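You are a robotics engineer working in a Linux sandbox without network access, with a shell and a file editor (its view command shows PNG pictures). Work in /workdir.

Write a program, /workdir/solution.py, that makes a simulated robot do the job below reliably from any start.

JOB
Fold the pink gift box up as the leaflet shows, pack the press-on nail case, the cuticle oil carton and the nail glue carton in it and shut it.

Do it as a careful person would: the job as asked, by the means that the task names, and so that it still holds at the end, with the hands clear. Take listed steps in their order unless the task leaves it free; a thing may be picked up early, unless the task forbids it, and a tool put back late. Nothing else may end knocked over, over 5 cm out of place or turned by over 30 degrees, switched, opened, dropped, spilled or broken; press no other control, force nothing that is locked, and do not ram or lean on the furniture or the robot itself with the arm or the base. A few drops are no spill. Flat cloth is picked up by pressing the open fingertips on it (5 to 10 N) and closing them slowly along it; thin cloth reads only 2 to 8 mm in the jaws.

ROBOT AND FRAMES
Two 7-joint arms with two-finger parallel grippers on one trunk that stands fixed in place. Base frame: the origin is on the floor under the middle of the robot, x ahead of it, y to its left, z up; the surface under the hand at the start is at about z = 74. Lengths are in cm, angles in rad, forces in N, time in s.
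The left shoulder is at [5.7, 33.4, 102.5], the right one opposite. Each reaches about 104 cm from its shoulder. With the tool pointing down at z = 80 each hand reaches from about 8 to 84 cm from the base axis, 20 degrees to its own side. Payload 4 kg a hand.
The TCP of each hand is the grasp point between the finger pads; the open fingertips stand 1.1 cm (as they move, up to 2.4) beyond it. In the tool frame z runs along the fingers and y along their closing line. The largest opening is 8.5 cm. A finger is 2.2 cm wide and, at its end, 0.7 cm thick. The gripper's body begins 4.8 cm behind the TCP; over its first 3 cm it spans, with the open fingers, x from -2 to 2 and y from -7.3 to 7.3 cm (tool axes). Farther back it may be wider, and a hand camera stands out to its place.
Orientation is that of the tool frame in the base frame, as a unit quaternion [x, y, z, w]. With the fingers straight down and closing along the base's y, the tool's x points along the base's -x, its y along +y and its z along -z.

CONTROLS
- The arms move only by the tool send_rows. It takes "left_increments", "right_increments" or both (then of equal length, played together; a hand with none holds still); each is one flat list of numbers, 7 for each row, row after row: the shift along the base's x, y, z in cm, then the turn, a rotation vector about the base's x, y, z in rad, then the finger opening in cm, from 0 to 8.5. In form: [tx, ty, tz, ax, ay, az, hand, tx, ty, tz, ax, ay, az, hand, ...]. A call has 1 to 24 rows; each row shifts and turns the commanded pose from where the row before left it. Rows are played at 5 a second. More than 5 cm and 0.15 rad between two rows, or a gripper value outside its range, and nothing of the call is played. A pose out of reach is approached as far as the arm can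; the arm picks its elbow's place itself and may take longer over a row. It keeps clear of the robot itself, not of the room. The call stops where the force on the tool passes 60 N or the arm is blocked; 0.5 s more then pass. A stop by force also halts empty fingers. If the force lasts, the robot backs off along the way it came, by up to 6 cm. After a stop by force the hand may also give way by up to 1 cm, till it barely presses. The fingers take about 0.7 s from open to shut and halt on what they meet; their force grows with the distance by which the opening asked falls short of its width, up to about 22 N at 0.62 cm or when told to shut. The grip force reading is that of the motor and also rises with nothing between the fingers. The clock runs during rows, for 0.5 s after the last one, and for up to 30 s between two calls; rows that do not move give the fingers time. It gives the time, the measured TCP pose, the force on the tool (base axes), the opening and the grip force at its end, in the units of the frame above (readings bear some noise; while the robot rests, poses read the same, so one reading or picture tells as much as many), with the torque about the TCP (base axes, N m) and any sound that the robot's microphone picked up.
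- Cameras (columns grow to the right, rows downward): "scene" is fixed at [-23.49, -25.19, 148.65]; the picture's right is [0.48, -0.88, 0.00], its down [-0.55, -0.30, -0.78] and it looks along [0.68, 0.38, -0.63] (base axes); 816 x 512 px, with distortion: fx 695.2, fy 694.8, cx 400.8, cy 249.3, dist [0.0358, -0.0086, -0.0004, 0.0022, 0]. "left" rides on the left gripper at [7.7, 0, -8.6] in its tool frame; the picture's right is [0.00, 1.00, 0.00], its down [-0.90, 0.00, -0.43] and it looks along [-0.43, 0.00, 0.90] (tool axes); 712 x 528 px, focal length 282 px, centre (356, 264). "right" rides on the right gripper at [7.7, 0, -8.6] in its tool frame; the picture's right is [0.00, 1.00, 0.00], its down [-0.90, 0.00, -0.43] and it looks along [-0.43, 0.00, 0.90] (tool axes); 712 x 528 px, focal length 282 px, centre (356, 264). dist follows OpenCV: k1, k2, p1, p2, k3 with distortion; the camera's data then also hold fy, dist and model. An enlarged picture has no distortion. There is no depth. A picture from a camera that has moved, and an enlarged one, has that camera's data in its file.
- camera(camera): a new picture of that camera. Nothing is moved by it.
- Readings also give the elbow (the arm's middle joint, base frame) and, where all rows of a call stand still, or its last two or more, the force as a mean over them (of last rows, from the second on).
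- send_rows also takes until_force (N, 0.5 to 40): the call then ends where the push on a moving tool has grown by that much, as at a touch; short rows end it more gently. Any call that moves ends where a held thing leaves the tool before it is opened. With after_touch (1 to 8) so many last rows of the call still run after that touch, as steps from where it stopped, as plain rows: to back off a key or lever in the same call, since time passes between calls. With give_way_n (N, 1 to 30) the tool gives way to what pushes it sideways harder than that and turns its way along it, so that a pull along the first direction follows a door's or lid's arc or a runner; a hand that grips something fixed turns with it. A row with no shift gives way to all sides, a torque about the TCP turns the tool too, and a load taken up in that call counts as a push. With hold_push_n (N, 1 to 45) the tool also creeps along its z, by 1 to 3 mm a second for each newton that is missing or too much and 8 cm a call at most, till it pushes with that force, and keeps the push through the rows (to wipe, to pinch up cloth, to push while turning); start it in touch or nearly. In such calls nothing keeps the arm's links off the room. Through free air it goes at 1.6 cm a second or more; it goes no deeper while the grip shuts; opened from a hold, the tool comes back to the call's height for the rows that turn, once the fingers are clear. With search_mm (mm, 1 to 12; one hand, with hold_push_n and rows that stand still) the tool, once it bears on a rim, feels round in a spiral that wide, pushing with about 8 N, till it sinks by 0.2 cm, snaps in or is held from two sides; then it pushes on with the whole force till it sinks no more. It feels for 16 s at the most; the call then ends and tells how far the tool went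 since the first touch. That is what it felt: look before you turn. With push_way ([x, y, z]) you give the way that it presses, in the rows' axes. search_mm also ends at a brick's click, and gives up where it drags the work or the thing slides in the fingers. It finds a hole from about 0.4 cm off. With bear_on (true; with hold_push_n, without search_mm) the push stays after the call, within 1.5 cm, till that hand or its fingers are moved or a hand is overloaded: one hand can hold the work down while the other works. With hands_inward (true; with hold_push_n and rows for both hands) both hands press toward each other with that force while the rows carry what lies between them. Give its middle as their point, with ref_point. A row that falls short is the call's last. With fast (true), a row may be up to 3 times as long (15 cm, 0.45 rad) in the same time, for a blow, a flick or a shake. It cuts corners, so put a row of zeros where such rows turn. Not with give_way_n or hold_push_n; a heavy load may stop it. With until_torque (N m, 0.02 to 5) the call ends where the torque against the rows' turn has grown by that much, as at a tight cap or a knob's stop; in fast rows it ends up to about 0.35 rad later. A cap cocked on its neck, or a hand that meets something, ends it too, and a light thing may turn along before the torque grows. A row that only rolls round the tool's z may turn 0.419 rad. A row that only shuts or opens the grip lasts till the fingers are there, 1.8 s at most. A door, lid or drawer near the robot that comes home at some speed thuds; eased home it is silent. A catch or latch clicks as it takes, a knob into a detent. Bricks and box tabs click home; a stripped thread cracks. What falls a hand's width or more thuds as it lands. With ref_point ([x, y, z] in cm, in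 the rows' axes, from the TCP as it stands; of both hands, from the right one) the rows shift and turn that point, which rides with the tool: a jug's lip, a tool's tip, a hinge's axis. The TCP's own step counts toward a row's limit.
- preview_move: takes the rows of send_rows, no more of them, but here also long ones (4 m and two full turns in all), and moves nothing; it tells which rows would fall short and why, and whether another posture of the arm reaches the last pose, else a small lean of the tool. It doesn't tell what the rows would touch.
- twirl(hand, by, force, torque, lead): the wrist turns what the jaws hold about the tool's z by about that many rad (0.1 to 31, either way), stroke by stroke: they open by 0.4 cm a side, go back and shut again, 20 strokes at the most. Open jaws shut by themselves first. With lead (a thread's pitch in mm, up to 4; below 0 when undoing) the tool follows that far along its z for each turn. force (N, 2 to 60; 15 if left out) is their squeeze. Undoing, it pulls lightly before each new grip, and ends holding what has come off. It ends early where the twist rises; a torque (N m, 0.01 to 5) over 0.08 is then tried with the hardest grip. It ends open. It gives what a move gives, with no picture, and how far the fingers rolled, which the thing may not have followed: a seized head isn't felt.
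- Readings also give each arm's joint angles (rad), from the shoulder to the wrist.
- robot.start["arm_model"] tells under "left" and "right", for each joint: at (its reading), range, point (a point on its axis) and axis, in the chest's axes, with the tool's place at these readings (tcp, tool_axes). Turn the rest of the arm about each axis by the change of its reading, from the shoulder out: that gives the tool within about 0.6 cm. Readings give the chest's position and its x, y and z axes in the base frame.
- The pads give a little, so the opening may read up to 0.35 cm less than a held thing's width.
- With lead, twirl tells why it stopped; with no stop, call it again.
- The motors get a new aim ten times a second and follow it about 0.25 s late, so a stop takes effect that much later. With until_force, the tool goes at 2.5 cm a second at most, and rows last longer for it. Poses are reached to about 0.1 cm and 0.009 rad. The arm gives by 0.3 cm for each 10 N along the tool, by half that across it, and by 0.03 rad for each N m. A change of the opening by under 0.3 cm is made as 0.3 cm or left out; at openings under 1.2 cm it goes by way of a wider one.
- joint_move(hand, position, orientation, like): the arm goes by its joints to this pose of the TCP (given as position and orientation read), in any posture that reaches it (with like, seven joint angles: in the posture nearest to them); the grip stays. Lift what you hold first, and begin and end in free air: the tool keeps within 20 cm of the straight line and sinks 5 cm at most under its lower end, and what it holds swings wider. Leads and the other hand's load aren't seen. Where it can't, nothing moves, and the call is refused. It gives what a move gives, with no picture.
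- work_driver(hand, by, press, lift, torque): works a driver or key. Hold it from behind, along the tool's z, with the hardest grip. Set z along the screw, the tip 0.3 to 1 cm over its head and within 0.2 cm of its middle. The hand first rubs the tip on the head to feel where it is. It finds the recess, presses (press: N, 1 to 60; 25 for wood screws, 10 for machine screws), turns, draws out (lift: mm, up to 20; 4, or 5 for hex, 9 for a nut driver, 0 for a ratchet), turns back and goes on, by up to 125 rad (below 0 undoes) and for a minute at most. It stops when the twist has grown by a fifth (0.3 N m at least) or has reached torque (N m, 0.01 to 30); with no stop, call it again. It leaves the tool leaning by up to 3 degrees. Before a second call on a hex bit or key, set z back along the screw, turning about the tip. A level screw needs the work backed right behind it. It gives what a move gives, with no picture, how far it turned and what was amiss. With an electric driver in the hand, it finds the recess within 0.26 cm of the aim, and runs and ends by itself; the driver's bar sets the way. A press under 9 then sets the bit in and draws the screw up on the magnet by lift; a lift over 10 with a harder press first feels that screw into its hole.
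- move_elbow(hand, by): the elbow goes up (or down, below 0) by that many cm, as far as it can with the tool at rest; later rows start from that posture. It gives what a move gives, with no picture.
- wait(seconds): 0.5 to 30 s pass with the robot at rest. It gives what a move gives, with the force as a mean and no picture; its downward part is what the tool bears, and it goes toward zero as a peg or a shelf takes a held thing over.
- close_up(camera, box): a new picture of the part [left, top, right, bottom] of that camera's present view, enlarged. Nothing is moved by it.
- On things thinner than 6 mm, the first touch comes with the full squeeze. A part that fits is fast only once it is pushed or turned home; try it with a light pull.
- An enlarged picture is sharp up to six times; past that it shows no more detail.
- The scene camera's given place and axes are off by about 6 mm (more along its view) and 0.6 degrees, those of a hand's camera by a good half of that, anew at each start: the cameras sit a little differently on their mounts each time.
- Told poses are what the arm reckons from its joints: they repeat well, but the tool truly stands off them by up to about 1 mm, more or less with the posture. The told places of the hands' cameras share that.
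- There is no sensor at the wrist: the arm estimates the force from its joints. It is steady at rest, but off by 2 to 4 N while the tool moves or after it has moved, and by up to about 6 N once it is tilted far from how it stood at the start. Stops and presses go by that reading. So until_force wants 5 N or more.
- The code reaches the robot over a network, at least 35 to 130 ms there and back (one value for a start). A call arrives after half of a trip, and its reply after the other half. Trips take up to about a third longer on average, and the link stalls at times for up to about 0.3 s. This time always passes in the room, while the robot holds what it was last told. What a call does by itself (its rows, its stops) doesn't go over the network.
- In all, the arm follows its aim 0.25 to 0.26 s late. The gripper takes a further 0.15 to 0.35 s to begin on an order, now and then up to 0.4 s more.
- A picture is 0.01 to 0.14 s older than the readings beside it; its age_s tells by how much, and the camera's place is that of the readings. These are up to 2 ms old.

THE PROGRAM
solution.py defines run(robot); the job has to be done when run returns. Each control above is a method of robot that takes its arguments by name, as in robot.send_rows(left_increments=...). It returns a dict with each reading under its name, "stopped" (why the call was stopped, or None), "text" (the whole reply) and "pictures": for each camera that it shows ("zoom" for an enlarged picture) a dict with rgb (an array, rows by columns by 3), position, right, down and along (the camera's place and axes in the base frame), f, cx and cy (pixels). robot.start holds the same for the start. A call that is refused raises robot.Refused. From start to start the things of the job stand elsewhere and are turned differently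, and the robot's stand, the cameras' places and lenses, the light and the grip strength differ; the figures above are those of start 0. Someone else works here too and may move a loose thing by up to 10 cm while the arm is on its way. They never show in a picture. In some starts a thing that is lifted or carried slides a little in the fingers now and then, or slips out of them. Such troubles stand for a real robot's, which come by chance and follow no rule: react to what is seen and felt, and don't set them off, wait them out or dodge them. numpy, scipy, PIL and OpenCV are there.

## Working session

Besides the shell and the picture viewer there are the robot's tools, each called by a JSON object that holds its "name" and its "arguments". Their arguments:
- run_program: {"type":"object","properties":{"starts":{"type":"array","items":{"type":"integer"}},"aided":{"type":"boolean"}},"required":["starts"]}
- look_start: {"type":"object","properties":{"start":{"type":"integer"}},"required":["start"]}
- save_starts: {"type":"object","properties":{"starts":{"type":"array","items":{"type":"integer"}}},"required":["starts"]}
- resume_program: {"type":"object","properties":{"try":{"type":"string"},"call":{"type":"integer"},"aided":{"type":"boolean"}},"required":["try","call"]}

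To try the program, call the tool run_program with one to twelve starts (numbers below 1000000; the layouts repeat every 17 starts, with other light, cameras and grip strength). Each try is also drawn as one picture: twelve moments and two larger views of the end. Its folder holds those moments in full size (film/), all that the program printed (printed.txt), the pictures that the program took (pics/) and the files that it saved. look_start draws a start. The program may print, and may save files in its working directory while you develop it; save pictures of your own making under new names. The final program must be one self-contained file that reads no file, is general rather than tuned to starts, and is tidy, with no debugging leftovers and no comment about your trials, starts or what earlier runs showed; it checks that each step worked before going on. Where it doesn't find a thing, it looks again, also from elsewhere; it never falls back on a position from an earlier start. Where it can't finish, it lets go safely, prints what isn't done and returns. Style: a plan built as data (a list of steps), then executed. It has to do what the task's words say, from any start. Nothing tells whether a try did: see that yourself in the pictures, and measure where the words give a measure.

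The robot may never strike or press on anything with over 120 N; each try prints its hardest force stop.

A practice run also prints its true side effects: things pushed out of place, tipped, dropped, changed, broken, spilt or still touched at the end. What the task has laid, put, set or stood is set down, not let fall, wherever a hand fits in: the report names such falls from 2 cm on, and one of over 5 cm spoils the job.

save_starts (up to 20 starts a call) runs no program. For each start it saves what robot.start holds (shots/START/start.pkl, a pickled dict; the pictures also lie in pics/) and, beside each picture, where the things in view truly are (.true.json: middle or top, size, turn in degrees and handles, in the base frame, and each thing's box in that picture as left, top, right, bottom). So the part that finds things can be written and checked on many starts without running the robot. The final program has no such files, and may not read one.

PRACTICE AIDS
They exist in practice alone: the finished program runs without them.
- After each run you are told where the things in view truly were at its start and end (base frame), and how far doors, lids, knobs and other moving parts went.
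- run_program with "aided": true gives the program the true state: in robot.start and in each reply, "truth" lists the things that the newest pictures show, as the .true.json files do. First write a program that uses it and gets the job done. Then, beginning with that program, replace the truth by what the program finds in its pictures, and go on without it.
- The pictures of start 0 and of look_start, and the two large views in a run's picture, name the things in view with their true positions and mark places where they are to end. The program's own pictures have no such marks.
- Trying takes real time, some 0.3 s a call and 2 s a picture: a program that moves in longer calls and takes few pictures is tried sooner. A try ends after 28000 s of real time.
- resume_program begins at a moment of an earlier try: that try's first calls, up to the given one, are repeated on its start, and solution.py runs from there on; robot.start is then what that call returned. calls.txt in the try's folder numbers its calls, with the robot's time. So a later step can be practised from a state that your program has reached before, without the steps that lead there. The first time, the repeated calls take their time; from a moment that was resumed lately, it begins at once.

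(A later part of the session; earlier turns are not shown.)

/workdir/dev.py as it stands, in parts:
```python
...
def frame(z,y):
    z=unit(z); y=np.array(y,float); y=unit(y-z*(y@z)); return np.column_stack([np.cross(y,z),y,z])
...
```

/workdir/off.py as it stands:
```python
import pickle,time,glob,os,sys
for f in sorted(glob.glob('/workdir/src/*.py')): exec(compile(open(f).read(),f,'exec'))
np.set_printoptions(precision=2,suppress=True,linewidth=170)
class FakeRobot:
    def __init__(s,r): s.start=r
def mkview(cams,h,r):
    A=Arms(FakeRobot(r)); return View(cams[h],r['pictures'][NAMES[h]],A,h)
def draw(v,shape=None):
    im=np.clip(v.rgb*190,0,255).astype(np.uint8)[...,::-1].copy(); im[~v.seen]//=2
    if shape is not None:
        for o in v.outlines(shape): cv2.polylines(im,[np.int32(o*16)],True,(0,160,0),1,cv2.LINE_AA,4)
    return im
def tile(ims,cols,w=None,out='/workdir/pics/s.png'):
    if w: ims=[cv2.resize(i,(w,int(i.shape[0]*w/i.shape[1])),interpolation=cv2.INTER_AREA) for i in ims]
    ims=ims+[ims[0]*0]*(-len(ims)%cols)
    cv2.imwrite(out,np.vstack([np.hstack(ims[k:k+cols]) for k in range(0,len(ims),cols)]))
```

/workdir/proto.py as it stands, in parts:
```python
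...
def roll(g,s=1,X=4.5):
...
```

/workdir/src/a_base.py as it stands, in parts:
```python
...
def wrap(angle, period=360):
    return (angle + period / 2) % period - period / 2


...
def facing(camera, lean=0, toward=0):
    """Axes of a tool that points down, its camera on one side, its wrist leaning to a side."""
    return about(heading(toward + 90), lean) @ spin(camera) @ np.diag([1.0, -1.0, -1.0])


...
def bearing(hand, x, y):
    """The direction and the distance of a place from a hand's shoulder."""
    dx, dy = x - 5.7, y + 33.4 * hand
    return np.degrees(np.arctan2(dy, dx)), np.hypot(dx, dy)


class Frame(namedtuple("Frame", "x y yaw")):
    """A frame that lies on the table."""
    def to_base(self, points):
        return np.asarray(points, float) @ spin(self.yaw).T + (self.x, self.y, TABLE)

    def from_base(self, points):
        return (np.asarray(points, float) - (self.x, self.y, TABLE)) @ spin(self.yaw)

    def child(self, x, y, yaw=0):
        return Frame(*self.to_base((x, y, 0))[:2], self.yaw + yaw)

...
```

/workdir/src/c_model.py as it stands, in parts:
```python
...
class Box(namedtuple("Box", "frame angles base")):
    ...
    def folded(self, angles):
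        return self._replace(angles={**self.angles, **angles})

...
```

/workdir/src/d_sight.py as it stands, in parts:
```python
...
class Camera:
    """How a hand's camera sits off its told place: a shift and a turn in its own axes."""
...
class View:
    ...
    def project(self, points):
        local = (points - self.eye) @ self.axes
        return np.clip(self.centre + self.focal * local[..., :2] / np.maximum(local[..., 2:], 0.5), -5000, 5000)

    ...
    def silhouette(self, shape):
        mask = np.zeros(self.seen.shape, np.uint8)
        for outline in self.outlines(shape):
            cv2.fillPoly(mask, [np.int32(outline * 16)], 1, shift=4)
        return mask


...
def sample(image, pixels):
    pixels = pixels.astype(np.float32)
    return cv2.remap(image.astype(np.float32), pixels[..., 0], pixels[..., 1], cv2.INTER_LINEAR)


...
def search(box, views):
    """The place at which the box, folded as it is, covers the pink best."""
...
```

View /workdir/pics/s.png

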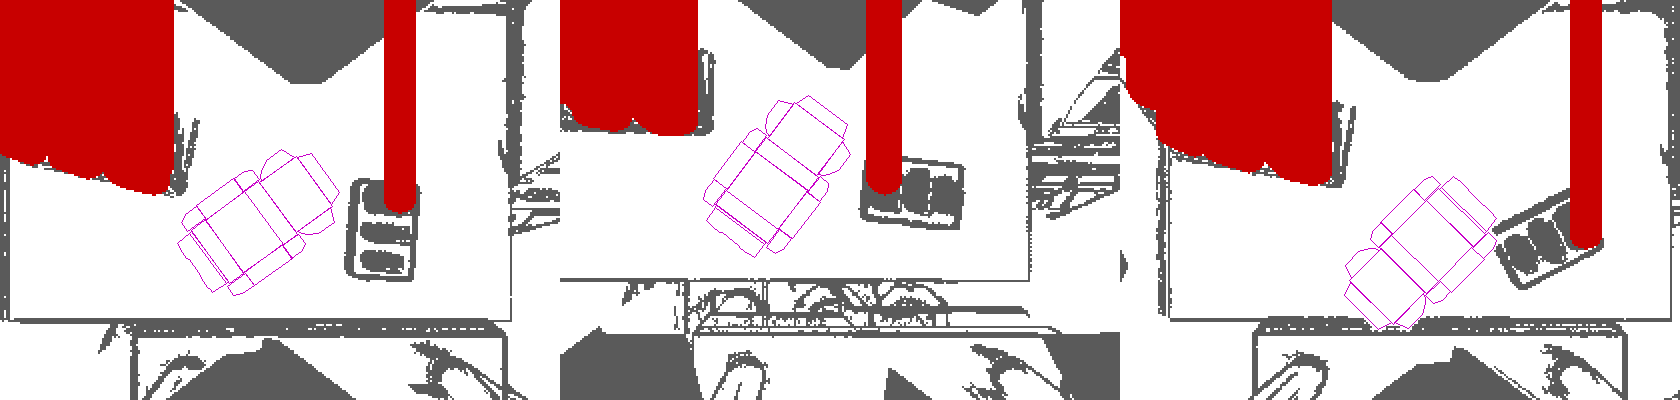

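```bash
cd /workdir; cat > src/e_room.py <<'E'
# ---------------------------------------------------------------- finding room on the table

Stance = namedtuple("Stance", "hand x y camera lean toward", defaults=(0, 0))


def disc(radius):
    return cv2.getStructuringElement(cv2.MORPH_ELLIPSE, (2 * radius + 1,) * 2)


def without_specks(mask, area):
    _, labels, stats, _ = cv2.connectedComponentsWithStats(np.uint8(mask))
    return (mask > 0) & (stats[labels, cv2.CC_STAT_AREA] > area)


def carried(places, points):
    """The base frame's x and y of these points of the box frame, for each place (x, y, yaw) of the box."""
    x, y, yaw = np.atleast_2d(places).T[..., None]
    across, along = np.atleast_2d(points).T[:2]
    return x + across * cos(yaw) - along * sin(yaw), y + across * sin(yaw) + along * cos(yaw)


def excess(amount):
    return (np.maximum(amount, 0) ** 2).sum(axis=1)


def footprint(box):
    """Points of the box frame on the edges of the box as it stands."""
    faces = [box.frame.from_base(face) for face in box.faces(box.frame.to_base((0, 0, 100)))]
    points = np.vstack([np.linspace(face, np.roll(face, 1, axis=0), 12).reshape(-1, 3) for face in faces])
    return points[np.unique(np.rint(points[:, :2] / 1.5), axis=0, return_index=True)[1]]


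class Room:
    """A map of the table: how far each place is from other things, from tall ones and from the near edge."""

    CORNER, CELL, SIZE = np.array([0.0, -60.0]), 0.5, (200, 280)

    def __init__(self, views, box):
        grid = np.moveaxis(np.indices(self.SIZE), 0, 2) * self.CELL + self.CORNER
        cells = BASE.to_base(np.dstack([grid, np.zeros(self.SIZE)]))
        seen, edges, drawings = (np.zeros(self.SIZE, bool) for _ in range(3))
        for view in views:
            others = cv2.erode(np.uint8(view.seen), disc(3)) > cv2.dilate(view.silhouette(box), disc(5))
            slope = np.hypot(*np.gradient(cv2.GaussianBlur(np.log(view.rgb[..., 1] + 0.1), (0, 0), 1)))
            pixels = view.project(cells)
            seen |= sample(view.seen, pixels) > 0.5
            edges |= sample(others & (slope > 0.02), pixels) > 0.5
            drawings |= sample(others & view.pink, pixels) > 0.5
        ahead = grid[:, 0, 0]
        lines = cv2.dilate(np.uint8(edges), disc(1))[:, 60:200].mean(axis=1) > 0.7
        self.near_edge = ahead[lines & (ahead < box.frame.x - 5)].max(initial=15)
        tall = without_specks(cv2.dilate(np.uint8(drawings), disc(4)), 1200)
        tall = np.maximum.accumulate(tall, axis=0)
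        taken = tall | without_specks(edges, 12) | ~seen & (ahead > box.frame.x)[:, None]
        self.from_tall = self.distances(tall)
        self.from_any = self.distances(taken & (ahead > self.near_edge + 0.5)[:, None])

    def distances(self, taken):
        inside, outside = (cv2.distanceTransform(np.uint8(mask), cv2.DIST_L2, 5) for mask in (taken, ~taken))
        return self.CELL * (outside - inside)

    def at(self, distances, x, y):
        row, column = (np.clip(np.rint((along - corner) / self.CELL), 0, size - 1).astype(int)
                       for along, corner, size in zip((x, y), self.CORNER, self.SIZE))
        return distances[row, column]

    def awkwardness(self, places, stances):
        """For each place of the box, how badly the hands lack room or reach for these stances."""
        places = np.atleast_2d(places)
        cost = np.zeros(len(places))
        for hand, x, y, camera, lean, toward in stances:
            axes = facing(camera, lean, toward)
            tip, body, neck, wrist = ((x, y, 0) + axes @ part for part in ((0, 0, 0), (2.2, 0, -13), (0, 0, -26), (0, 0, -33)))
            spot = carried(places, tip)
            cost += 4 * excess(1.8 - self.at(self.from_any, *spot)) + 4 * excess(self.near_edge + 1.5 - spot[0])
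            cost += excess(9.5 - self.at(self.from_tall, *carried(places, body)))
            cost += excess(6 - self.at(self.from_tall, *carried(places, neck)))
            way, distance = bearing(hand, *carried(places, wrist))
            cost += excess(distance - 68) + excess((np.abs(wrap(places[:, 2:] + camera - way)) - 135) / 6)
        return cost

    def best_place(self, box, stances):
        """The place for the box that suits these stances; its own place if that does well enough."""
        places = np.mgrid[30:55, -5:31, -115:-59:5].reshape(3, -1).T
        places = np.vstack([box.frame, places])
        x, y = carried(places, footprint(box))
        cost = self.awkwardness(places, stances) + excess(0.5 - self.at(self.from_any, x, y))
        cost += excess((places[:, 2:] + 85) / 15) + excess(-(places[:, 2:] + 85) / 15) + excess((38 - places[:, :1]) / 4)
        cost[1:] += 1.5 + 0.05 * np.linalg.norm(places[1:, :2] - box.frame[:2], axis=1)
        return Frame(*places[np.argmin(cost)].astype(float))

    def route(self, box, goal):
        """Places along which the box slides to the goal: straight, or turning at a place where there is room."""
        start, goal = np.array(box.frame), np.array(goal)
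        goal[2] = start[2] + wrap(goal[2] - start[2])
        routes = [np.linspace(start, goal, 30)]
        for x, y in np.mgrid[26:56:1.5, -8:32:1.5].reshape(2, -1).T:
            corners = start, (x, y, start[2]), (x, y, goal[2]), goal
            routes.append(np.vstack([np.linspace(a, b, count) for a, b, count in zip(corners, corners[1:], (8, 14, 8))]))
        routes = np.array(routes)
        x, y = carried(routes.reshape(-1, 3), footprint(box))
        cost = (excess(0.5 - self.at(self.from_any, x, y)) + excess(self.near_edge - 8 - x)).reshape(-1, 30).mean(axis=1)
        cost += 0.02 * np.linalg.norm(np.diff(routes[..., :2], axis=1), axis=2).sum(axis=1)
        cost[1:] += 0.1
        return [Frame(*place) for place in routes[np.argmin(cost)]]


E
cat > src/f_stances.py <<'E'
def outward(side):
    return 90 - 90 * side


def side_stances(hand, y=0.0, edge=12.4):
    """A hand at the edge of a panel on its own side, and the other one holding the box down."""
    return [Stance(hand, hand * (edge + 2), y, outward(-hand)), Stance(-hand, -3 * hand, y, 90, 25, outward(-hand))]


TRAY_STANCES = [
    *side_stances(LEFT), *side_stances(RIGHT),
    *(Stance(hand, 11.5 * hand, y, outward(-hand), 12, outward(hand)) for hand in NAMES for y in (-9.5, 9.5)),
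    Stance(LEFT, -1.5, -17.2, 90), Stance(RIGHT, 2, 0, 90, 25, 70),
    *(Stance(hand, 4.5 * hand, -6, outward(hand), 10, outward(hand)) for hand in NAMES),
]
LID_STANCES = [
    *side_stances(LEFT, 17.3, 11.2), *side_stances(RIGHT, 17.3, 11.2),
    Stance(LEFT, 0, -8.4, 90), Stance(LEFT, 0, 27.2, 90), Stance(RIGHT, 0, 14, 20, 25, 0),
    Stance(RIGHT, 10.5, 0, 90), Stance(RIGHT, -4, 0, 90),
]


E
cat > t4.py <<'E'
from off import *
def roomim(R,boxes=()):
    im=np.full(R.SIZE+(3,),255,np.uint8); im[R.from_any<0]=(90,90,90); im[R.from_tall<0]=(0,0,200); im[int(R.near_edge*2)]=(255,0,0)
    im=cv2.resize(im,None,fx=2,fy=2,interpolation=0)
    for b,col in zip(boxes,((200,0,200),(0,160,0),(255,100,0),(0,150,255))):
        for f in b.faces(np.array([0,0,500])): cv2.polylines(im,[np.int32((f[:,:2]-R.CORNER)[:,::-1]*4)],True,col,1)
    return im[::-1,::-1][40:360,60:460].copy()
TRAY={n:90 for n in PANELS if 'side' in n or 'ear' in n or n in('front wall','wall top','inner wall')}
def plan(R,b):
    t=time.time(); F=b.frame if sin(b.frame.yaw)<0 else b.frame.child(0,0,180)
    c={h:R.awkwardness(F,side_stances(h))[0] for h in NAMES}; h=min(c,key=c.get); s=h if F is b.frame else -h
    b1=b.folded({NAMES[s]+' side':88})
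    A=R.best_place(b1,TRAY_STANCES); r=R.route(b1,A); b2=b._replace(frame=A); b3=b2.folded(TRAY); B=R.best_place(b3,LID_STANCES); r2=R.route(b3,B)
    f=lambda a:np.round(np.array(a),1)
    pen=lambda bb,r:np.min(R.at(R.from_any,*carried(np.array(r),footprint(bb))))
    print(f(b.frame),'first',h,f(list(c.values())),'A',f(A),f(R.awkwardness(A,TRAY_STANCES)),'via',f(r[10]),f(pen(b1,r)),'B',f(B),f(R.awkwardness(B,LID_STANCES)),f(pen(b3,r2)),'edge',R.near_edge,round(time.time()-t,1))
    return roomim(R,[b,b2,b3._replace(frame=B)])
if __name__=='__main__':
  ims=[]
  for d in sorted(glob.glob('runs/047*')):
    S=pickle.load(open(d+'/survey.pkl','rb')); cams={h:Camera() for h in NAMES}
    V=[mkview(cams,h,r) for h,r in S]
    b=search(Box(Frame(45,15,-90),{},'floor'),V[:2]); b,q=fit(b,V); b,q=fit(b,V,cameras=list(cams.values()))
    ims.append(plan(Room(V[:4],b),b))
  tile(ims,3)
E
python t4.py; grep -h "rel\|wall \|a40" runs/029*/printed.txt | cut -c1-200 | head -8
```

```text
[  42.    19.  -144.1] first 1 [0.1 0. ] A [ 42.  14. -85.] [0.] via [  42.    17.2 -123.7] 3.0 B [ 42.  14. -85.] [0.] 4.4 edge 20.5 0.4
[  52.4   28.2 -127.2] first -1 [0. 0.] A [  48.   20. -100.] [14.1] via [  50.9   25.4 -117.8] 2.5 B [ 43.  17. -85.] [0.] 3.0 edge 30.5 0.4
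[39.8  1.9 45.2] first -1 [0. 0.] A [ 40.   3. -85.] [0.] via [36.5  4.  25.2] 0.5 B [ 40.   3. -85.] [0.] 7.0 edge 20.5 0.3
#71 a40 r[2.22,-15.66,2.21] F[4.8,-10.4,3.2] | fw=7 wt=8 iw=7 | box 0.0,0.4,0.1,1 t0
#74 wall gap 3.9 r[1.97,-4.17,5.88] F[0.1,-0.8,3.7] | Ls=85 Rs=85 Lfe=89 Rfe=89 fw=87 wt=52 iw=13 | box 0.1,0.6,0.1,1 t0
#75 rel gap 12.3 r[2.03,-15.07,7.61] F[3.1,0.4,0.3] | Lfe=84 Rfe=83 fw=46 wt=27 iw=6 | box 0.1,0.6,0.1,1 t0
```

View /workdir/pics/s.png

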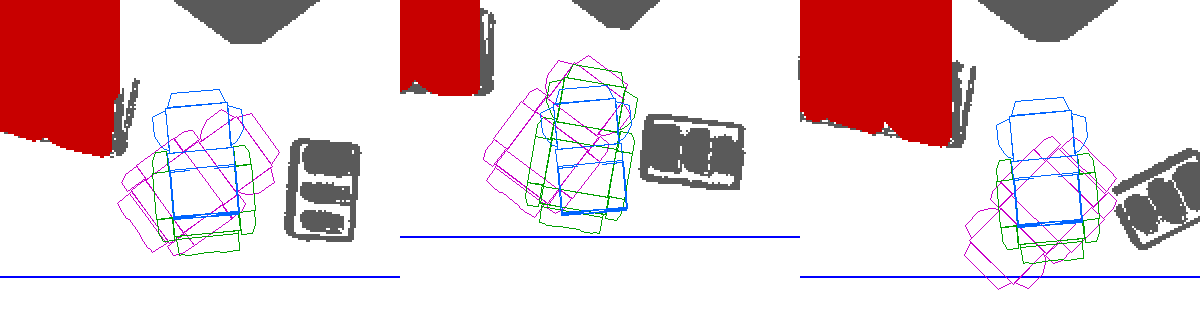

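```bash
cd /workdir; ls; wc -l src/*.py proto.py; cat src/a_base.py src/b_arms.py
```

```text
__pycache__
aided_tray.py
boxm.py
clear.py
data
dev.py
geo.py
last.sh
lay.py
off.py
pics
proto.py
rect.py
runs
sheet.py
shots
solution.py
src
start0
t1.py
t2.py
t3.py
t4.py
topview.py
   96 src/a_base.py
   92 src/b_arms.py
   68 src/c_model.py
  165 src/d_sight.py
  107 src/e_room.py
   22 src/f_stances.py
  353 proto.py
  903 total
"""Fold the pink mailer box as its leaflet shows, pack three things in it and shut it.

Lengths are in cm, angles in degrees and forces in N. The box frame lies on the table under the
middle of the box's floor, with x to the box's right and y toward its lid.
"""
import math
from collections import namedtuple

import cv2
import numpy as np
from scipy.optimize import least_squares, minimize
from scipy.spatial.transform import Rotation

LEFT, RIGHT = -1, 1
NAMES = {LEFT: "left", RIGHT: "right"}
TABLE = 74.0
CARD = 0.3
HALF_FINGER = 1.1


class Trouble(Exception):
    """A step did not go as it should."""


# ---------------------------------------------------------------- geometry

Pose = namedtuple("Pose", "point axes opening")


def sin(angle):
    return np.sin(np.radians(angle))


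def cos(angle):
    return np.cos(np.radians(angle))


def wrap(angle, period=360):
    return (angle + period / 2) % period - period / 2


def heading(angle):
    return np.array([cos(angle), sin(angle), 0.0])


def about(axis, angle):
    """The rotation matrix of a turn about a unit vector."""
    x, y, z = axis
    cross = np.array([[0, -z, y], [z, 0, -x], [-y, x, 0]])
    return np.eye(3) + sin(angle) * cross + (1 - cos(angle)) * cross @ cross


def spin(angle):
    return about((0, 0, 1), angle)


def facing(camera, lean=0, toward=0):
    """Axes of a tool that points down, its camera on one side, its wrist leaning to a side."""
    return about(heading(toward + 90), lean) @ spin(camera) @ np.diag([1.0, -1.0, -1.0])


def overhang(opening):
    """How far the fingertips stand beyond the TCP."""
    return math.sqrt(5.72 ** 2 - (opening / 2 - 0.6) ** 2) - 3.31


def bearing(hand, x, y):
    """The direction and the distance of a place from a hand's shoulder."""
    dx, dy = x - 5.7, y + 33.4 * hand
    return np.degrees(np.arctan2(dy, dx)), np.hypot(dx, dy)


class Frame(namedtuple("Frame", "x y yaw")):
    """A frame that lies on the table."""

    def to_base(self, points):
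        return np.asarray(points, float) @ spin(self.yaw).T + (self.x, self.y, TABLE)

    def from_base(self, points):
        return (np.asarray(points, float) - (self.x, self.y, TABLE)) @ spin(self.yaw)

    def child(self, x, y, yaw=0):
        return Frame(*self.to_base((x, y, 0))[:2], self.yaw + yaw)

    def pose(self, tip, axes, opening=0.0, edge=0):
        """The pose with the fingertips at tip: their middle, or their edge on (1) or off (-1) the camera's side."""
        axes = spin(self.yaw) @ axes
        return Pose(self.to_base(tip) - axes @ (edge * HALF_FINGER, 0, overhang(opening)), axes, opening)

    def tip(self, pose, edge=0):
        return self.from_base(pose.point + pose.axes @ (edge * HALF_FINGER, 0, overhang(pose.opening)))


BASE = Frame(0, 0, 0)


# ---------------------------------------------------------------- the arms

class Arms:
    """Plays paths of poses on the robot and keeps track of what it was told."""

    def __init__(self, robot):
        self.robot = robot
        self.reading = robot.start
        self.aim = {hand: self.measured(hand, min(8.5, max(0.0, self.width(hand)))) for hand in NAMES}

    def read(self, hand, what):
        return np.array(self.reading[f"{NAMES[hand]}_{what}"], float)

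    def width(self, hand):
        return float(self.read(hand, "grip_width"))

    def measured(self, hand, opening=None):
        axes = Rotation.from_quat(self.read(hand, "orientation")).as_matrix()
        return Pose(self.read(hand, "position"), axes, self.aim[hand].opening if opening is None else opening)

    def rows(self, paths, step, still):
        rows = {hand: [] for hand in paths}
        for index in range(max(map(len, paths.values()))):
            legs = {}
            for hand, path in paths.items():
                start, end = self.aim[hand], path[min(index, len(path) - 1)]
                turn = Rotation.from_matrix(end.axes @ start.axes.T).as_rotvec()
                legs[hand] = np.r_[end.point - start.point, turn]
                self.aim[hand] = end
            count = math.ceil(max(max(np.linalg.norm(leg[:3]) / step, np.linalg.norm(leg[3:]) / 0.14, 0.5)
                                  for leg in legs.values()) - 1e-6)
            for hand, leg in legs.items():
                rows[hand] += [[*(leg / count), self.aim[hand].opening]] * count
        return {hand: np.array(rows[hand] + [[0] * 6 + [self.aim[hand].opening]] * still) for hand in paths}

    def play(self, paths, step=3.0, still=0, **options):
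        """Moves the hands along their paths. Tells whether a touch that was asked for ended the move."""
        rows = self.rows(paths, step, still)
        for first in range(0, len(next(iter(rows.values()))), 24):
            part = {f"{NAMES[hand]}_increments": rows[hand][first:first + 24].ravel().tolist() for hand in rows}
            self.reading = self.robot.send_rows(**part, **options)
            stop = self.reading["stopped"]
            if stop or "out of reach" in self.reading["text"]:
                self.aim.update({hand: self.measured(hand) for hand in rows})
                if stop and "until_force" in options and "left the tool" not in stop:
                    return True
                raise Trouble(stop or "a pose was out of reach")
        return False

    def move(self, hand, path, **options):
        return self.play({hand: path}, **options)

    def shift(self, hand, by=(0, 0, 0), opening=None, **options):
        aim = self.aim[hand]
        return self.move(hand, [Pose(aim.point + by, aim.axes, aim.opening if opening is None else opening)], **options)

    def rise(self, hand, height, **options):
        """Goes straight up till the fingertips are that high over the table."""
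        self.shift(hand, (0, 0, max(0.0, height - BASE.tip(self.aim[hand])[2])), **options)

    def bear(self, hand, force):
        """Presses down, and keeps doing so till the hand is moved."""
        self.shift(hand, still=4, hold_push_n=force, bear_on=True, push_way=[0, 0, -1])
        self.aim[hand] = self.measured(hand)

    def wait(self, seconds):
        self.reading = self.robot.wait(seconds=seconds)

    def station(self, hand, pose):
        """Goes through free air to a pose, in a posture that leaves the wrist room to roll."""
        way = bearing(hand, *(pose.point - 30 * pose.axes[:, 2])[:2])[0]
        roll = hand * math.radians(wrap(math.degrees(math.atan2(pose.axes[1, 0], pose.axes[0, 0])) - way))
        swing = np.interp(roll, (-2.5, -1.9), (0.0, -0.3))
        like = [hand * math.radians(way) - swing, 0.7, swing, 1.5, -0.6 * swing, 1.0, roll + 0.8 * swing]
        try:
            self.reading = self.robot.joint_move(
                hand=NAMES[hand], position=pose.point.tolist(), like=np.clip(like, -3, 3).tolist(),
                orientation=Rotation.from_matrix(pose.axes).as_quat().tolist())
        except self.robot.Refused:
            self.move(hand, [pose])
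            return
        if self.reading["stopped"]:
            self.aim[hand] = self.measured(hand)
            raise Trouble(self.reading["stopped"])
        self.aim[hand] = pose._replace(opening=self.aim[hand].opening)
        if pose.opening != self.aim[hand].opening:
            self.move(hand, [pose], still=2)

    def picture(self, hand):
        return self.robot.camera(camera=NAMES[hand])["pictures"][NAMES[hand]]
```

```bash
cd /workdir; cat src/c_model.py src/d_sight.py
```

```text
# ---------------------------------------------------------------- the box and the things

Panel = namedtuple("Panel", "parent hinge out outline")


def blank():
    """The panels of the flat box: what each hangs on, where, which way it lies, and its outline."""
    def whole(half):
        return half + [(-x, y) for x, y in reversed(half)]

    panels = {
        "floor": Panel(None, (0, 0), 0, whole([(8.15, -6.15), (8.15, 6.15)])),
        "front wall": Panel("floor", (0, -6.15), -90, whole([(8.2, -10.46), (8.2, -6.15)])),
        "wall top": Panel("front wall", (0, -10.46), -90, whole([(7.8, -11.15), (7.8, -10.46)])),
        "inner wall": Panel("wall top", (0, -11.15), -90, whole(
            [(2.5, -15.22), (3.1, -15.52), (5.8, -15.52), (6.4, -15.22), (7.55, -15.22), (7.8, -11.15)])),
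        "back wall": Panel("floor", (0, 6.15), 90, whole([(8.2, 6.15), (8.2, 10.44)])),
        "lid": Panel("back wall", (0, 10.44), 90, whole([(7.7, 10.44), (7.7, 21.72)])),
        "flap": Panel("lid", (0, 21.72), 90, whole([(7.2, 21.72), (6.05, 25.2)])),
    }
    for side, name in NAMES.items():
        def mirrored(outline):
            return [(side * x, y) for x, y in outline[::side]]

        wall, out = f"{name} side", 90 - 90 * side
        panels[wall] = Panel("floor", (side * 8.15, 0), out,
                             mirrored([(8.15, -5.8), (12.42, -5.8), (12.42, 5.8), (8.15, 5.8)]))
        panels[f"{name} front ear"] = Panel(wall, (0, -5.8), -90, mirrored(
            [(8.45, -5.8), (8.45, -11.38), (11.2, -11.38), (12.22, -9.35), (12.22, -5.8)]))
        panels[f"{name} back ear"] = Panel(wall, (0, 5.8), 90, mirrored(
            [(8.45, 5.8), (12.22, 5.8), (12.22, 8.8), (11.2, 10.8), (8.45, 10.8)]))
        panels[f"{name} wing"] = Panel("lid", (side * 7.7, 0), out, mirrored(
            [(7.7, 11.0), (8.9, 11.55), (9.8, 12.5), (11.2, 14.9), (11.2, 19.7), (7.7, 21.1)]))
    return panels


PANELS = blank()


class Box(namedtuple("Box", "frame angles base")):
    """Where the box is, how far its creases are folded and which panel lies on the table."""

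    def folded(self, angles):
        return self._replace(angles={**self.angles, **angles})

    def placings(self):
        """For each panel, the turn and the shift that take it from the flat blank to the base frame."""
        placed = {}
        for name, panel in PANELS.items():
            turn, shift = placed.get(panel.parent, (np.eye(3), np.zeros(3)))
            hinge = np.array([*panel.hinge, CARD / 2])
            fold = about(heading(panel.out - 90), self.angles.get(name, 0))
            placed[name] = turn @ fold, turn @ (hinge - fold @ hinge) + shift
        turn, shift = placed[self.base]
        turn = spin(self.frame.yaw) @ turn.T
        origin = self.frame.to_base((0, 0, 0)) - turn @ shift
        return {name: (turn @ own, turn @ offset + origin) for name, (own, offset) in placed.items()}

    def faces(self, eye):
        """The corners of each panel's face that looks toward the eye, counter-clockwise as seen from there."""
        faces = []
        for name, (turn, shift) in self.placings().items():
            inside = (eye - shift) @ turn[:, 2] > CARD / 2
            outline = PANELS[name].outline[::1 if inside else -1]
            faces.append(np.c_[outline, np.full(len(outline), CARD * inside)] @ turn.T + shift)
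        return faces


# ---------------------------------------------------------------- seeing

class Camera:
    """How a hand's camera sits off its told place: a shift and a turn in its own axes."""

    def __init__(self):
        self.error = np.zeros(6)


class View:
    """A picture from a hand's camera, with the robot's own parts masked out."""

    def __init__(self, camera, picture, arms, hand):
        self.camera = camera
        self.told = np.array(picture["position"]), np.array([picture[axis] for axis in ("right", "down", "along")]).T
        self.focal, self.centre = picture["f"], np.array([picture["cx"], picture["cy"]]) - 0.5
        rgb = cv2.GaussianBlur(picture["rgb"].astype(np.float32), (0, 0), 0.8)
        self.seen = self.unhidden(rgb.shape[:2], arms, hand)
        pixels = rgb[self.seen]
        self.rgb = rgb / np.median(pixels[pixels[:, 1] >= np.percentile(pixels[:, 1], 75)], axis=0)
        red, green, blue = np.moveaxis(self.rgb + 0.04, 2, 0)
        self.redness = (red - green) / (red + green)
        self.yellowness = (green - blue) / (green + blue)
        self.pink = self.seen & (self.redness > 0.055) & (self.yellowness < 0.1)

    def unhidden(self, shape, arms, hand):
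        hidden = np.zeros(shape, np.uint8)
        half = 11 * arms.aim[hand].opening
        own = [(half + 36, 25), (half + 50, 85), (half + 90, 88), (356, 260), (356, 270)]
        own += [(-column, row) for column, row in reversed(own)]
        cv2.fillPoly(hidden, [np.int32(own + self.centre)], 1)
        point, axes, _ = arms.measured(-hand)
        chain = [(*(point + axes @ place), radius) for place, radius in (
            ((0, 0, 1.5), 2.2), ((0, 0, -2), 4), ((0, 0, -7), 7.5), ((7, 0, -10), 4.5), ((3, 0, -15), 7), ((0, 0, -31), 6.5))]
        chain = np.array(chain + [(*arms.read(-hand, "elbow"), 7)])
        balls = np.vstack([np.linspace(a, b, 8) for a, b in zip(chain, chain[1:])])
        for ball in balls:
            depth = (ball[:3] - self.eye) @ self.axes[:, 2]
            if depth > ball[3]:
                hull = self.project(ball[:3] + ball[3] * BALL)
                cv2.fillConvexPoly(hidden, cv2.convexHull(np.int32(hull)), 1)
        return hidden == 0

    @property
    def eye(self):
        return self.told[0] + self.told[1] @ self.camera.error[:3]

    @property
    def axes(self):
        return self.told[1] @ Rotation.from_rotvec(self.camera.error[3:], degrees=True).as_matrix()

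    def project(self, points):
        local = (points - self.eye) @ self.axes
        return np.clip(self.centre + self.focal * local[..., :2] / np.maximum(local[..., 2:], 0.5), -5000, 5000)

    def on_plane(self, pixels, height):
        """Where the rays through these pixels meet the plane at that height over the table."""
        rays = np.c_[(pixels - self.centre) / self.focal, np.ones(len(pixels))] @ self.axes.T
        return self.eye + rays * (TABLE + height - self.eye[2]) / np.minimum(rays[:, 2:], -0.05)

    def outlines(self, shape):
        faces = shape.faces(self.eye)
        return np.split(self.project(np.vstack(faces)), np.cumsum([len(face) for face in faces[:-1]]))

    def silhouette(self, shape):
        mask = np.zeros(self.seen.shape, np.uint8)
        for outline in self.outlines(shape):
            cv2.fillPoly(mask, [np.int32(outline * 16)], 1, shift=4)
        return mask


BALL = np.array([cos(up) * heading(way) + (0, 0, sin(up)) for way in range(0, 360, 30) for up in range(-75, 76, 30)])


def sample(image, pixels):
    pixels = pixels.astype(np.float32)
    return cv2.remap(image.astype(np.float32), pixels[..., 0], pixels[..., 1], cv2.INTER_LINEAR)


def rim(view, box, reach):
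    """Pairs points of the box's silhouette with the nearby end of the pink.

    Returns the weights that mix the faces' corners into those points, the pixels found,
    the silhouette's normals there and how many points were looked for."""
    outlines = view.outlines(box)
    corners = np.vstack(outlines)
    mix, normals, first = [], [], 0
    for outline in outlines:
        for start in range(first, first + len(outline)):
            end = first + (start + 1 - first) % len(outline)
            along = corners[end] - corners[start]
            length = np.linalg.norm(along)
            for share in np.arange(3, min(length, 700) - 2, 4) / max(length, 1):
                weights = np.zeros(len(corners))
                weights[[start, end]] = 1 - share, share
                mix.append(weights)
                normals.append((-along[1] / length, along[0] / length))
        first += len(outline)
    mix, normals = np.array(mix), np.array(normals)
    steps = np.arange(-reach - 3, reach + 3.1, 0.5)
    lines = (mix @ corners)[:, None] + steps[:, None] * normals[:, None]
    clear = sample(view.silhouette(box), lines)[:, steps > 1.4].max(axis=1) < 0.5
    keep = clear & (sample(view.seen, lines).min(axis=1) > 0.9)
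    if not keep.any():
        return mix[keep], normals[keep], normals[keep], 0
    mix, normals = mix[keep], normals[keep]
    profile = sample(view.rgb[..., 0] - view.rgb[..., 1], lines[keep])
    fall = profile[:, :-6] - profile[:, 6:]
    best = 3 + np.argmax(fall[:, 3:-3], axis=1)
    window = best[:, None] + np.arange(-3, 4)
    weight = np.maximum(np.take_along_axis(fall, window, 1), 1e-6) ** 2
    offset = (weight * steps[window + 3]).sum(axis=1) / weight.sum(axis=1)
    found = mix @ corners + offset[:, None] * normals
    inner, outer = (sample(view.redness, (found + way * normals)[:, None])[:, 0] for way in (-2.5, 2.5))
    good = (inner > 0.06) & (outer < 0.5 * inner)
    return mix[good], found[good], normals[good], len(good)


def fit(box, views, creases=(), cameras=()):
    """Fits the box's place, these creases and these cameras' errors to the rim of the pink.

    Returns the box and the share of its rim that agrees with the pictures."""
    def varied(values):
        for index, camera in enumerate(cameras):
            camera.error = values[3 + len(creases):][6 * index:6 * index + 6]
        return box._replace(frame=Frame(*values[:3])).folded(dict(zip(creases, values[3:])))

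    def misses(values):
        shape = varied(values)
        return np.concatenate([((mix @ np.vstack(view.outlines(shape)) - found) * normals).sum(axis=1)
                               for view, (mix, found, normals, _) in zip(views, pairs)])

    values = np.r_[box.frame, [box.angles[name] for name in creases], *(camera.error for camera in cameras)]
    prior = np.r_[values[:3 + len(creases)], np.zeros(6 * len(cameras))]
    spread = np.r_[[3, 3, 10], [8] * len(creases), [0.15] * 6 * len(cameras)]
    for reach in (14, 7, 3, 3):
        pairs = [rim(view, varied(values), reach) for view in views]
        values = least_squares(lambda v: np.r_[misses(v), (v - prior) / spread], values,
                               loss="cauchy", f_scale=reach / 4, max_nfev=12, diff_step=1e-4).x
    return varied(values), np.sum(np.abs(misses(values)) < 2) / max(40, sum(pair[3] for pair in pairs))


def largest(mask):
    """The pixels of the largest patch of a mask."""
    count, labels, stats, _ = cv2.connectedComponentsWithStats(mask.astype(np.uint8))
    return np.argwhere(labels == 1 + np.argmax(stats[1:, 4]))[:, ::-1] if count > 1 else np.empty((0, 2))


def search(box, views):
    """The place at which the box, folded as it is, covers the pink best."""
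    def cost(place):
        moved = box._replace(frame=Frame(*place))
        return sum(np.count_nonzero((view.silhouette(moved) > 0) & view.seen ^ view.pink) for view in views)

    view, patch = max(((view, largest(view.pink)) for view in views), key=lambda pair: len(pair[1]))
    if len(patch) < 500:
        return box
    middle = view.on_plane(patch, 1).mean(axis=0)
    offset = box.frame.from_base(np.vstack(box.faces(view.eye))).mean(axis=0)
    starts = sorted(([*(middle - spin(yaw) @ offset)[:2], yaw] for yaw in range(-180, 180, 15)), key=cost)
    results = [minimize(cost, start, method="Nelder-Mead", options={
        "initial_simplex": start + np.vstack([np.zeros(3), np.diag([3, 3, 10])]), "maxfev": 70}) for start in starts[:4]]
    return box._replace(frame=Frame(*min(results, key=lambda result: result.fun).x))
```

```bash
cd /workdir; cat src/e_room.py src/f_stances.py; cat off.py; cat last.sh; cat clear.py
```

```text
# ---------------------------------------------------------------- finding room on the table

Stance = namedtuple("Stance", "hand x y camera lean toward", defaults=(0, 0))


def disc(radius):
    return cv2.getStructuringElement(cv2.MORPH_ELLIPSE, (2 * radius + 1,) * 2)


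def without_specks(mask, area):
    _, labels, stats, _ = cv2.connectedComponentsWithStats(np.uint8(mask))
    return (mask > 0) & (stats[labels, cv2.CC_STAT_AREA] > area)


def carried(places, points):
    """The base frame's x and y of these points of the box frame, for each place (x, y, yaw) of the box."""
    x, y, yaw = np.atleast_2d(places).T[..., None]
    across, along = np.atleast_2d(points).T[:2]
    return x + across * cos(yaw) - along * sin(yaw), y + across * sin(yaw) + along * cos(yaw)


def excess(amount):
    return (np.maximum(amount, 0) ** 2).sum(axis=1)


def footprint(box):
    """Points of the box frame on the edges of the box as it stands."""
    faces = [box.frame.from_base(face) for face in box.faces(box.frame.to_base((0, 0, 100)))]
    points = np.vstack([np.linspace(face, np.roll(face, 1, axis=0), 12).reshape(-1, 3) for face in faces])
    return points[np.unique(np.rint(points[:, :2] / 1.5), axis=0, return_index=True)[1]]


class Room:
    """A map of the table: how far each place is from other things, from tall ones and from the near edge."""

    CORNER, CELL, SIZE = np.array([0.0, -60.0]), 0.5, (200, 280)

    def __init__(self, views, box):
        grid = np.moveaxis(np.indices(self.SIZE), 0, 2) * self.CELL + self.CORNER
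        cells = BASE.to_base(np.dstack([grid, np.zeros(self.SIZE)]))
        seen, edges, drawings = (np.zeros(self.SIZE, bool) for _ in range(3))
        for view in views:
            others = cv2.erode(np.uint8(view.seen), disc(3)) > cv2.dilate(view.silhouette(box), disc(5))
            slope = np.hypot(*np.gradient(cv2.GaussianBlur(np.log(view.rgb[..., 1] + 0.1), (0, 0), 1)))
            pixels = view.project(cells)
            seen |= sample(view.seen, pixels) > 0.5
            edges |= sample(others & (slope > 0.02), pixels) > 0.5
            drawings |= sample(others & view.pink, pixels) > 0.5
        ahead = grid[:, 0, 0]
        lines = cv2.dilate(np.uint8(edges), disc(1))[:, 60:200].mean(axis=1) > 0.7
        self.near_edge = ahead[lines & (ahead < box.frame.x - 5)].max(initial=15)
        tall = without_specks(cv2.dilate(np.uint8(drawings), disc(4)), 1200)
        tall = np.maximum.accumulate(tall, axis=0)
        taken = tall | without_specks(edges, 12) | ~seen & (ahead > box.frame.x)[:, None]
        self.from_tall = self.distances(tall)
        self.from_any = self.distances(taken & (ahead > self.near_edge + 0.5)[:, None])

    def distances(self, taken):
        inside, outside = (cv2.distanceTransform(np.uint8(mask), cv2.DIST_L2, 5) for mask in (taken, ~taken))
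        return self.CELL * (outside - inside)

    def at(self, distances, x, y):
        row, column = (np.clip(np.rint((along - corner) / self.CELL), 0, size - 1).astype(int)
                       for along, corner, size in zip((x, y), self.CORNER, self.SIZE))
        return distances[row, column]

    def awkwardness(self, places, stances):
        """For each place of the box, how badly the hands lack room or reach for these stances."""
        places = np.atleast_2d(places)
        cost = np.zeros(len(places))
        for hand, x, y, camera, lean, toward in stances:
            axes = facing(camera, lean, toward)
            tip, body, neck, wrist = ((x, y, 0) + axes @ part for part in ((0, 0, 0), (2.2, 0, -13), (0, 0, -26), (0, 0, -33)))
            spot = carried(places, tip)
            cost += 4 * excess(1.8 - self.at(self.from_any, *spot)) + 4 * excess(self.near_edge + 1.5 - spot[0])
            cost += excess(9.5 - self.at(self.from_tall, *carried(places, body)))
            cost += excess(6 - self.at(self.from_tall, *carried(places, neck)))
            way, distance = bearing(hand, *carried(places, wrist))
            cost += excess(distance - 68) + excess((np.abs(wrap(places[:, 2:] + camera - way)) - 135) / 6)
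        return cost

    def best_place(self, box, stances):
        """The place for the box that suits these stances; its own place if that does well enough."""
        places = np.mgrid[30:55, -5:31, -115:-59:5].reshape(3, -1).T
        places = np.vstack([box.frame, places])
        x, y = carried(places, footprint(box))
        cost = self.awkwardness(places, stances) + excess(0.5 - self.at(self.from_any, x, y))
        cost += excess((places[:, 2:] + 85) / 15) + excess(-(places[:, 2:] + 85) / 15) + excess((38 - places[:, :1]) / 4)
        cost[1:] += 1.5 + 0.05 * np.linalg.norm(places[1:, :2] - box.frame[:2], axis=1)
        return Frame(*places[np.argmin(cost)].astype(float))

    def route(self, box, goal):
        """Places along which the box slides to the goal: straight, or turning at a place where there is room."""
        start, goal = np.array(box.frame), np.array(goal)
        goal[2] = start[2] + wrap(goal[2] - start[2])
        routes = [np.linspace(start, goal, 30)]
        for x, y in np.mgrid[26:56:1.5, -8:32:1.5].reshape(2, -1).T:
            corners = start, (x, y, start[2]), (x, y, goal[2]), goal
            routes.append(np.vstack([np.linspace(a, b, count) for a, b, count in zip(corners, corners[1:], (8, 14, 8))]))
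        routes = np.array(routes)
        x, y = carried(routes.reshape(-1, 3), footprint(box))
        cost = (excess(0.5 - self.at(self.from_any, x, y)) + excess(self.near_edge - 8 - x)).reshape(-1, 30).mean(axis=1)
        cost += 0.02 * np.linalg.norm(np.diff(routes[..., :2], axis=1), axis=2).sum(axis=1)
        cost[1:] += 0.1
        return [Frame(*place) for place in routes[np.argmin(cost)]]


def outward(side):
    return 90 - 90 * side


def side_stances(hand, y=0.0, edge=12.4):
    """A hand at the edge of a panel on its own side, and the other one holding the box down."""
    return [Stance(hand, hand * (edge + 2), y, outward(-hand)), Stance(-hand, -3 * hand, y, 90, 25, outward(-hand))]


TRAY_STANCES = [
    *side_stances(LEFT), *side_stances(RIGHT),
    *(Stance(hand, 11.5 * hand, y, outward(-hand), 12, outward(hand)) for hand in NAMES for y in (-9.5, 9.5)),
    Stance(LEFT, -1.5, -17.2, 90), Stance(RIGHT, 2, 0, 90, 25, 70),
    *(Stance(hand, 4.5 * hand, -6, outward(hand), 10, outward(hand)) for hand in NAMES),
]
LID_STANCES = [
    *side_stances(LEFT, 17.3, 11.2), *side_stances(RIGHT, 17.3, 11.2),
    Stance(LEFT, 0, -8.4, 90), Stance(LEFT, 0, 27.2, 90), Stance(RIGHT, 0, 14, 20, 25, 0),
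    Stance(RIGHT, 10.5, 0, 90), Stance(RIGHT, -4, 0, 90),
]


import pickle,time,glob,os,sys
for f in sorted(glob.glob('/workdir/src/*.py')): exec(compile(open(f).read(),f,'exec'))
np.set_printoptions(precision=2,suppress=True,linewidth=170)
class FakeRobot:
    def __init__(s,r): s.start=r
def mkview(cams,h,r):
    A=Arms(FakeRobot(r)); return View(cams[h],r['pictures'][NAMES[h]],A,h)
def draw(v,shape=None):
    im=np.clip(v.rgb*190,0,255).astype(np.uint8)[...,::-1].copy(); im[~v.seen]//=2
    if shape is not None:
        for o in v.outlines(shape): cv2.polylines(im,[np.int32(o*16)],True,(0,160,0),1,cv2.LINE_AA,4)
    return im
def tile(ims,cols,w=None,out='/workdir/pics/s.png'):
    if w: ims=[cv2.resize(i,(w,int(i.shape[0]*w/i.shape[1])),interpolation=cv2.INTER_AREA) for i in ims]
    ims=ims+[ims[0]*0]*(-len(ims)%cols)
    cv2.imwrite(out,np.vstack([np.hstack(ims[k:k+cols]) for k in range(0,len(ims),cols)]))
cat $(ls -d /workdir/runs/* | tail -1)/printed.txt
import numpy as np, itertools
from dev import reach
def boxes(w):
    "tool-frame boxes (x0,x1,y0,y1,z0,z1), z from the TCP"
    t=reach(w); B=[]
    for s in (1,-1):
        def add(hx,y0,y1,z0,z1): B.append((-hx,hx,*sorted((s*y0,s*y1)),z0,z1))
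        add(1.1,w/2,w/2+0.55,t-0.7,t); add(1.1,w/2,w/2+1.27,t-3.75,t-0.7)
        k=6.3+1.5*w/8.5; a=w/2+3.0
        add(1.35,w/2,a,t-5.2,t-3.75); add(1.5,w/2*0.6,(a+k)/2+0.5,(t-5.2-5.2)/2,t-5.2); add(1.9,0,k,-7.2,min(-4.8,(t-10.4)/2))
    B+=[(-1.9,1.9,-4.6,4.6,-10.1,-4.8),(-3.7,3.7,-2.6,2.6,-30,-10.1),(-2.6,2.6,-3.7,3.7,-30,-10.1),(-5.4,-3.1,-1.7,1.7,-11.9,-8.3),(6.4,9.8,-1.5,1.5,-11.5,-8.3),(3.4,7.9,-4.5,4.5,-16.5,-13.9)]
    return np.array(B)
def pts(w):
    return np.vstack([np.array(list(itertools.product(*[np.linspace(b[2*i],b[2*i+1],2+int((b[2*i+1]-b[2*i])/1.2)) for i in range(3)]))) for b in boxes(w)])
def dist(P,pose):
    p,R,w=pose; Q=(P-p)@R; B=boxes(w)
    d=np.maximum(B[None,:,0::2]-Q[:,None],Q[:,None]-B[None,:,1::2])
    return (np.linalg.norm(np.maximum(d,0),axis=2)+np.minimum(d.max(2),0)).min()
def gap(a,b):
    return min(dist(pts(a[2])@a[1].T+a[0],b),dist(pts(b[2])@b[1].T+b[0],a))
```

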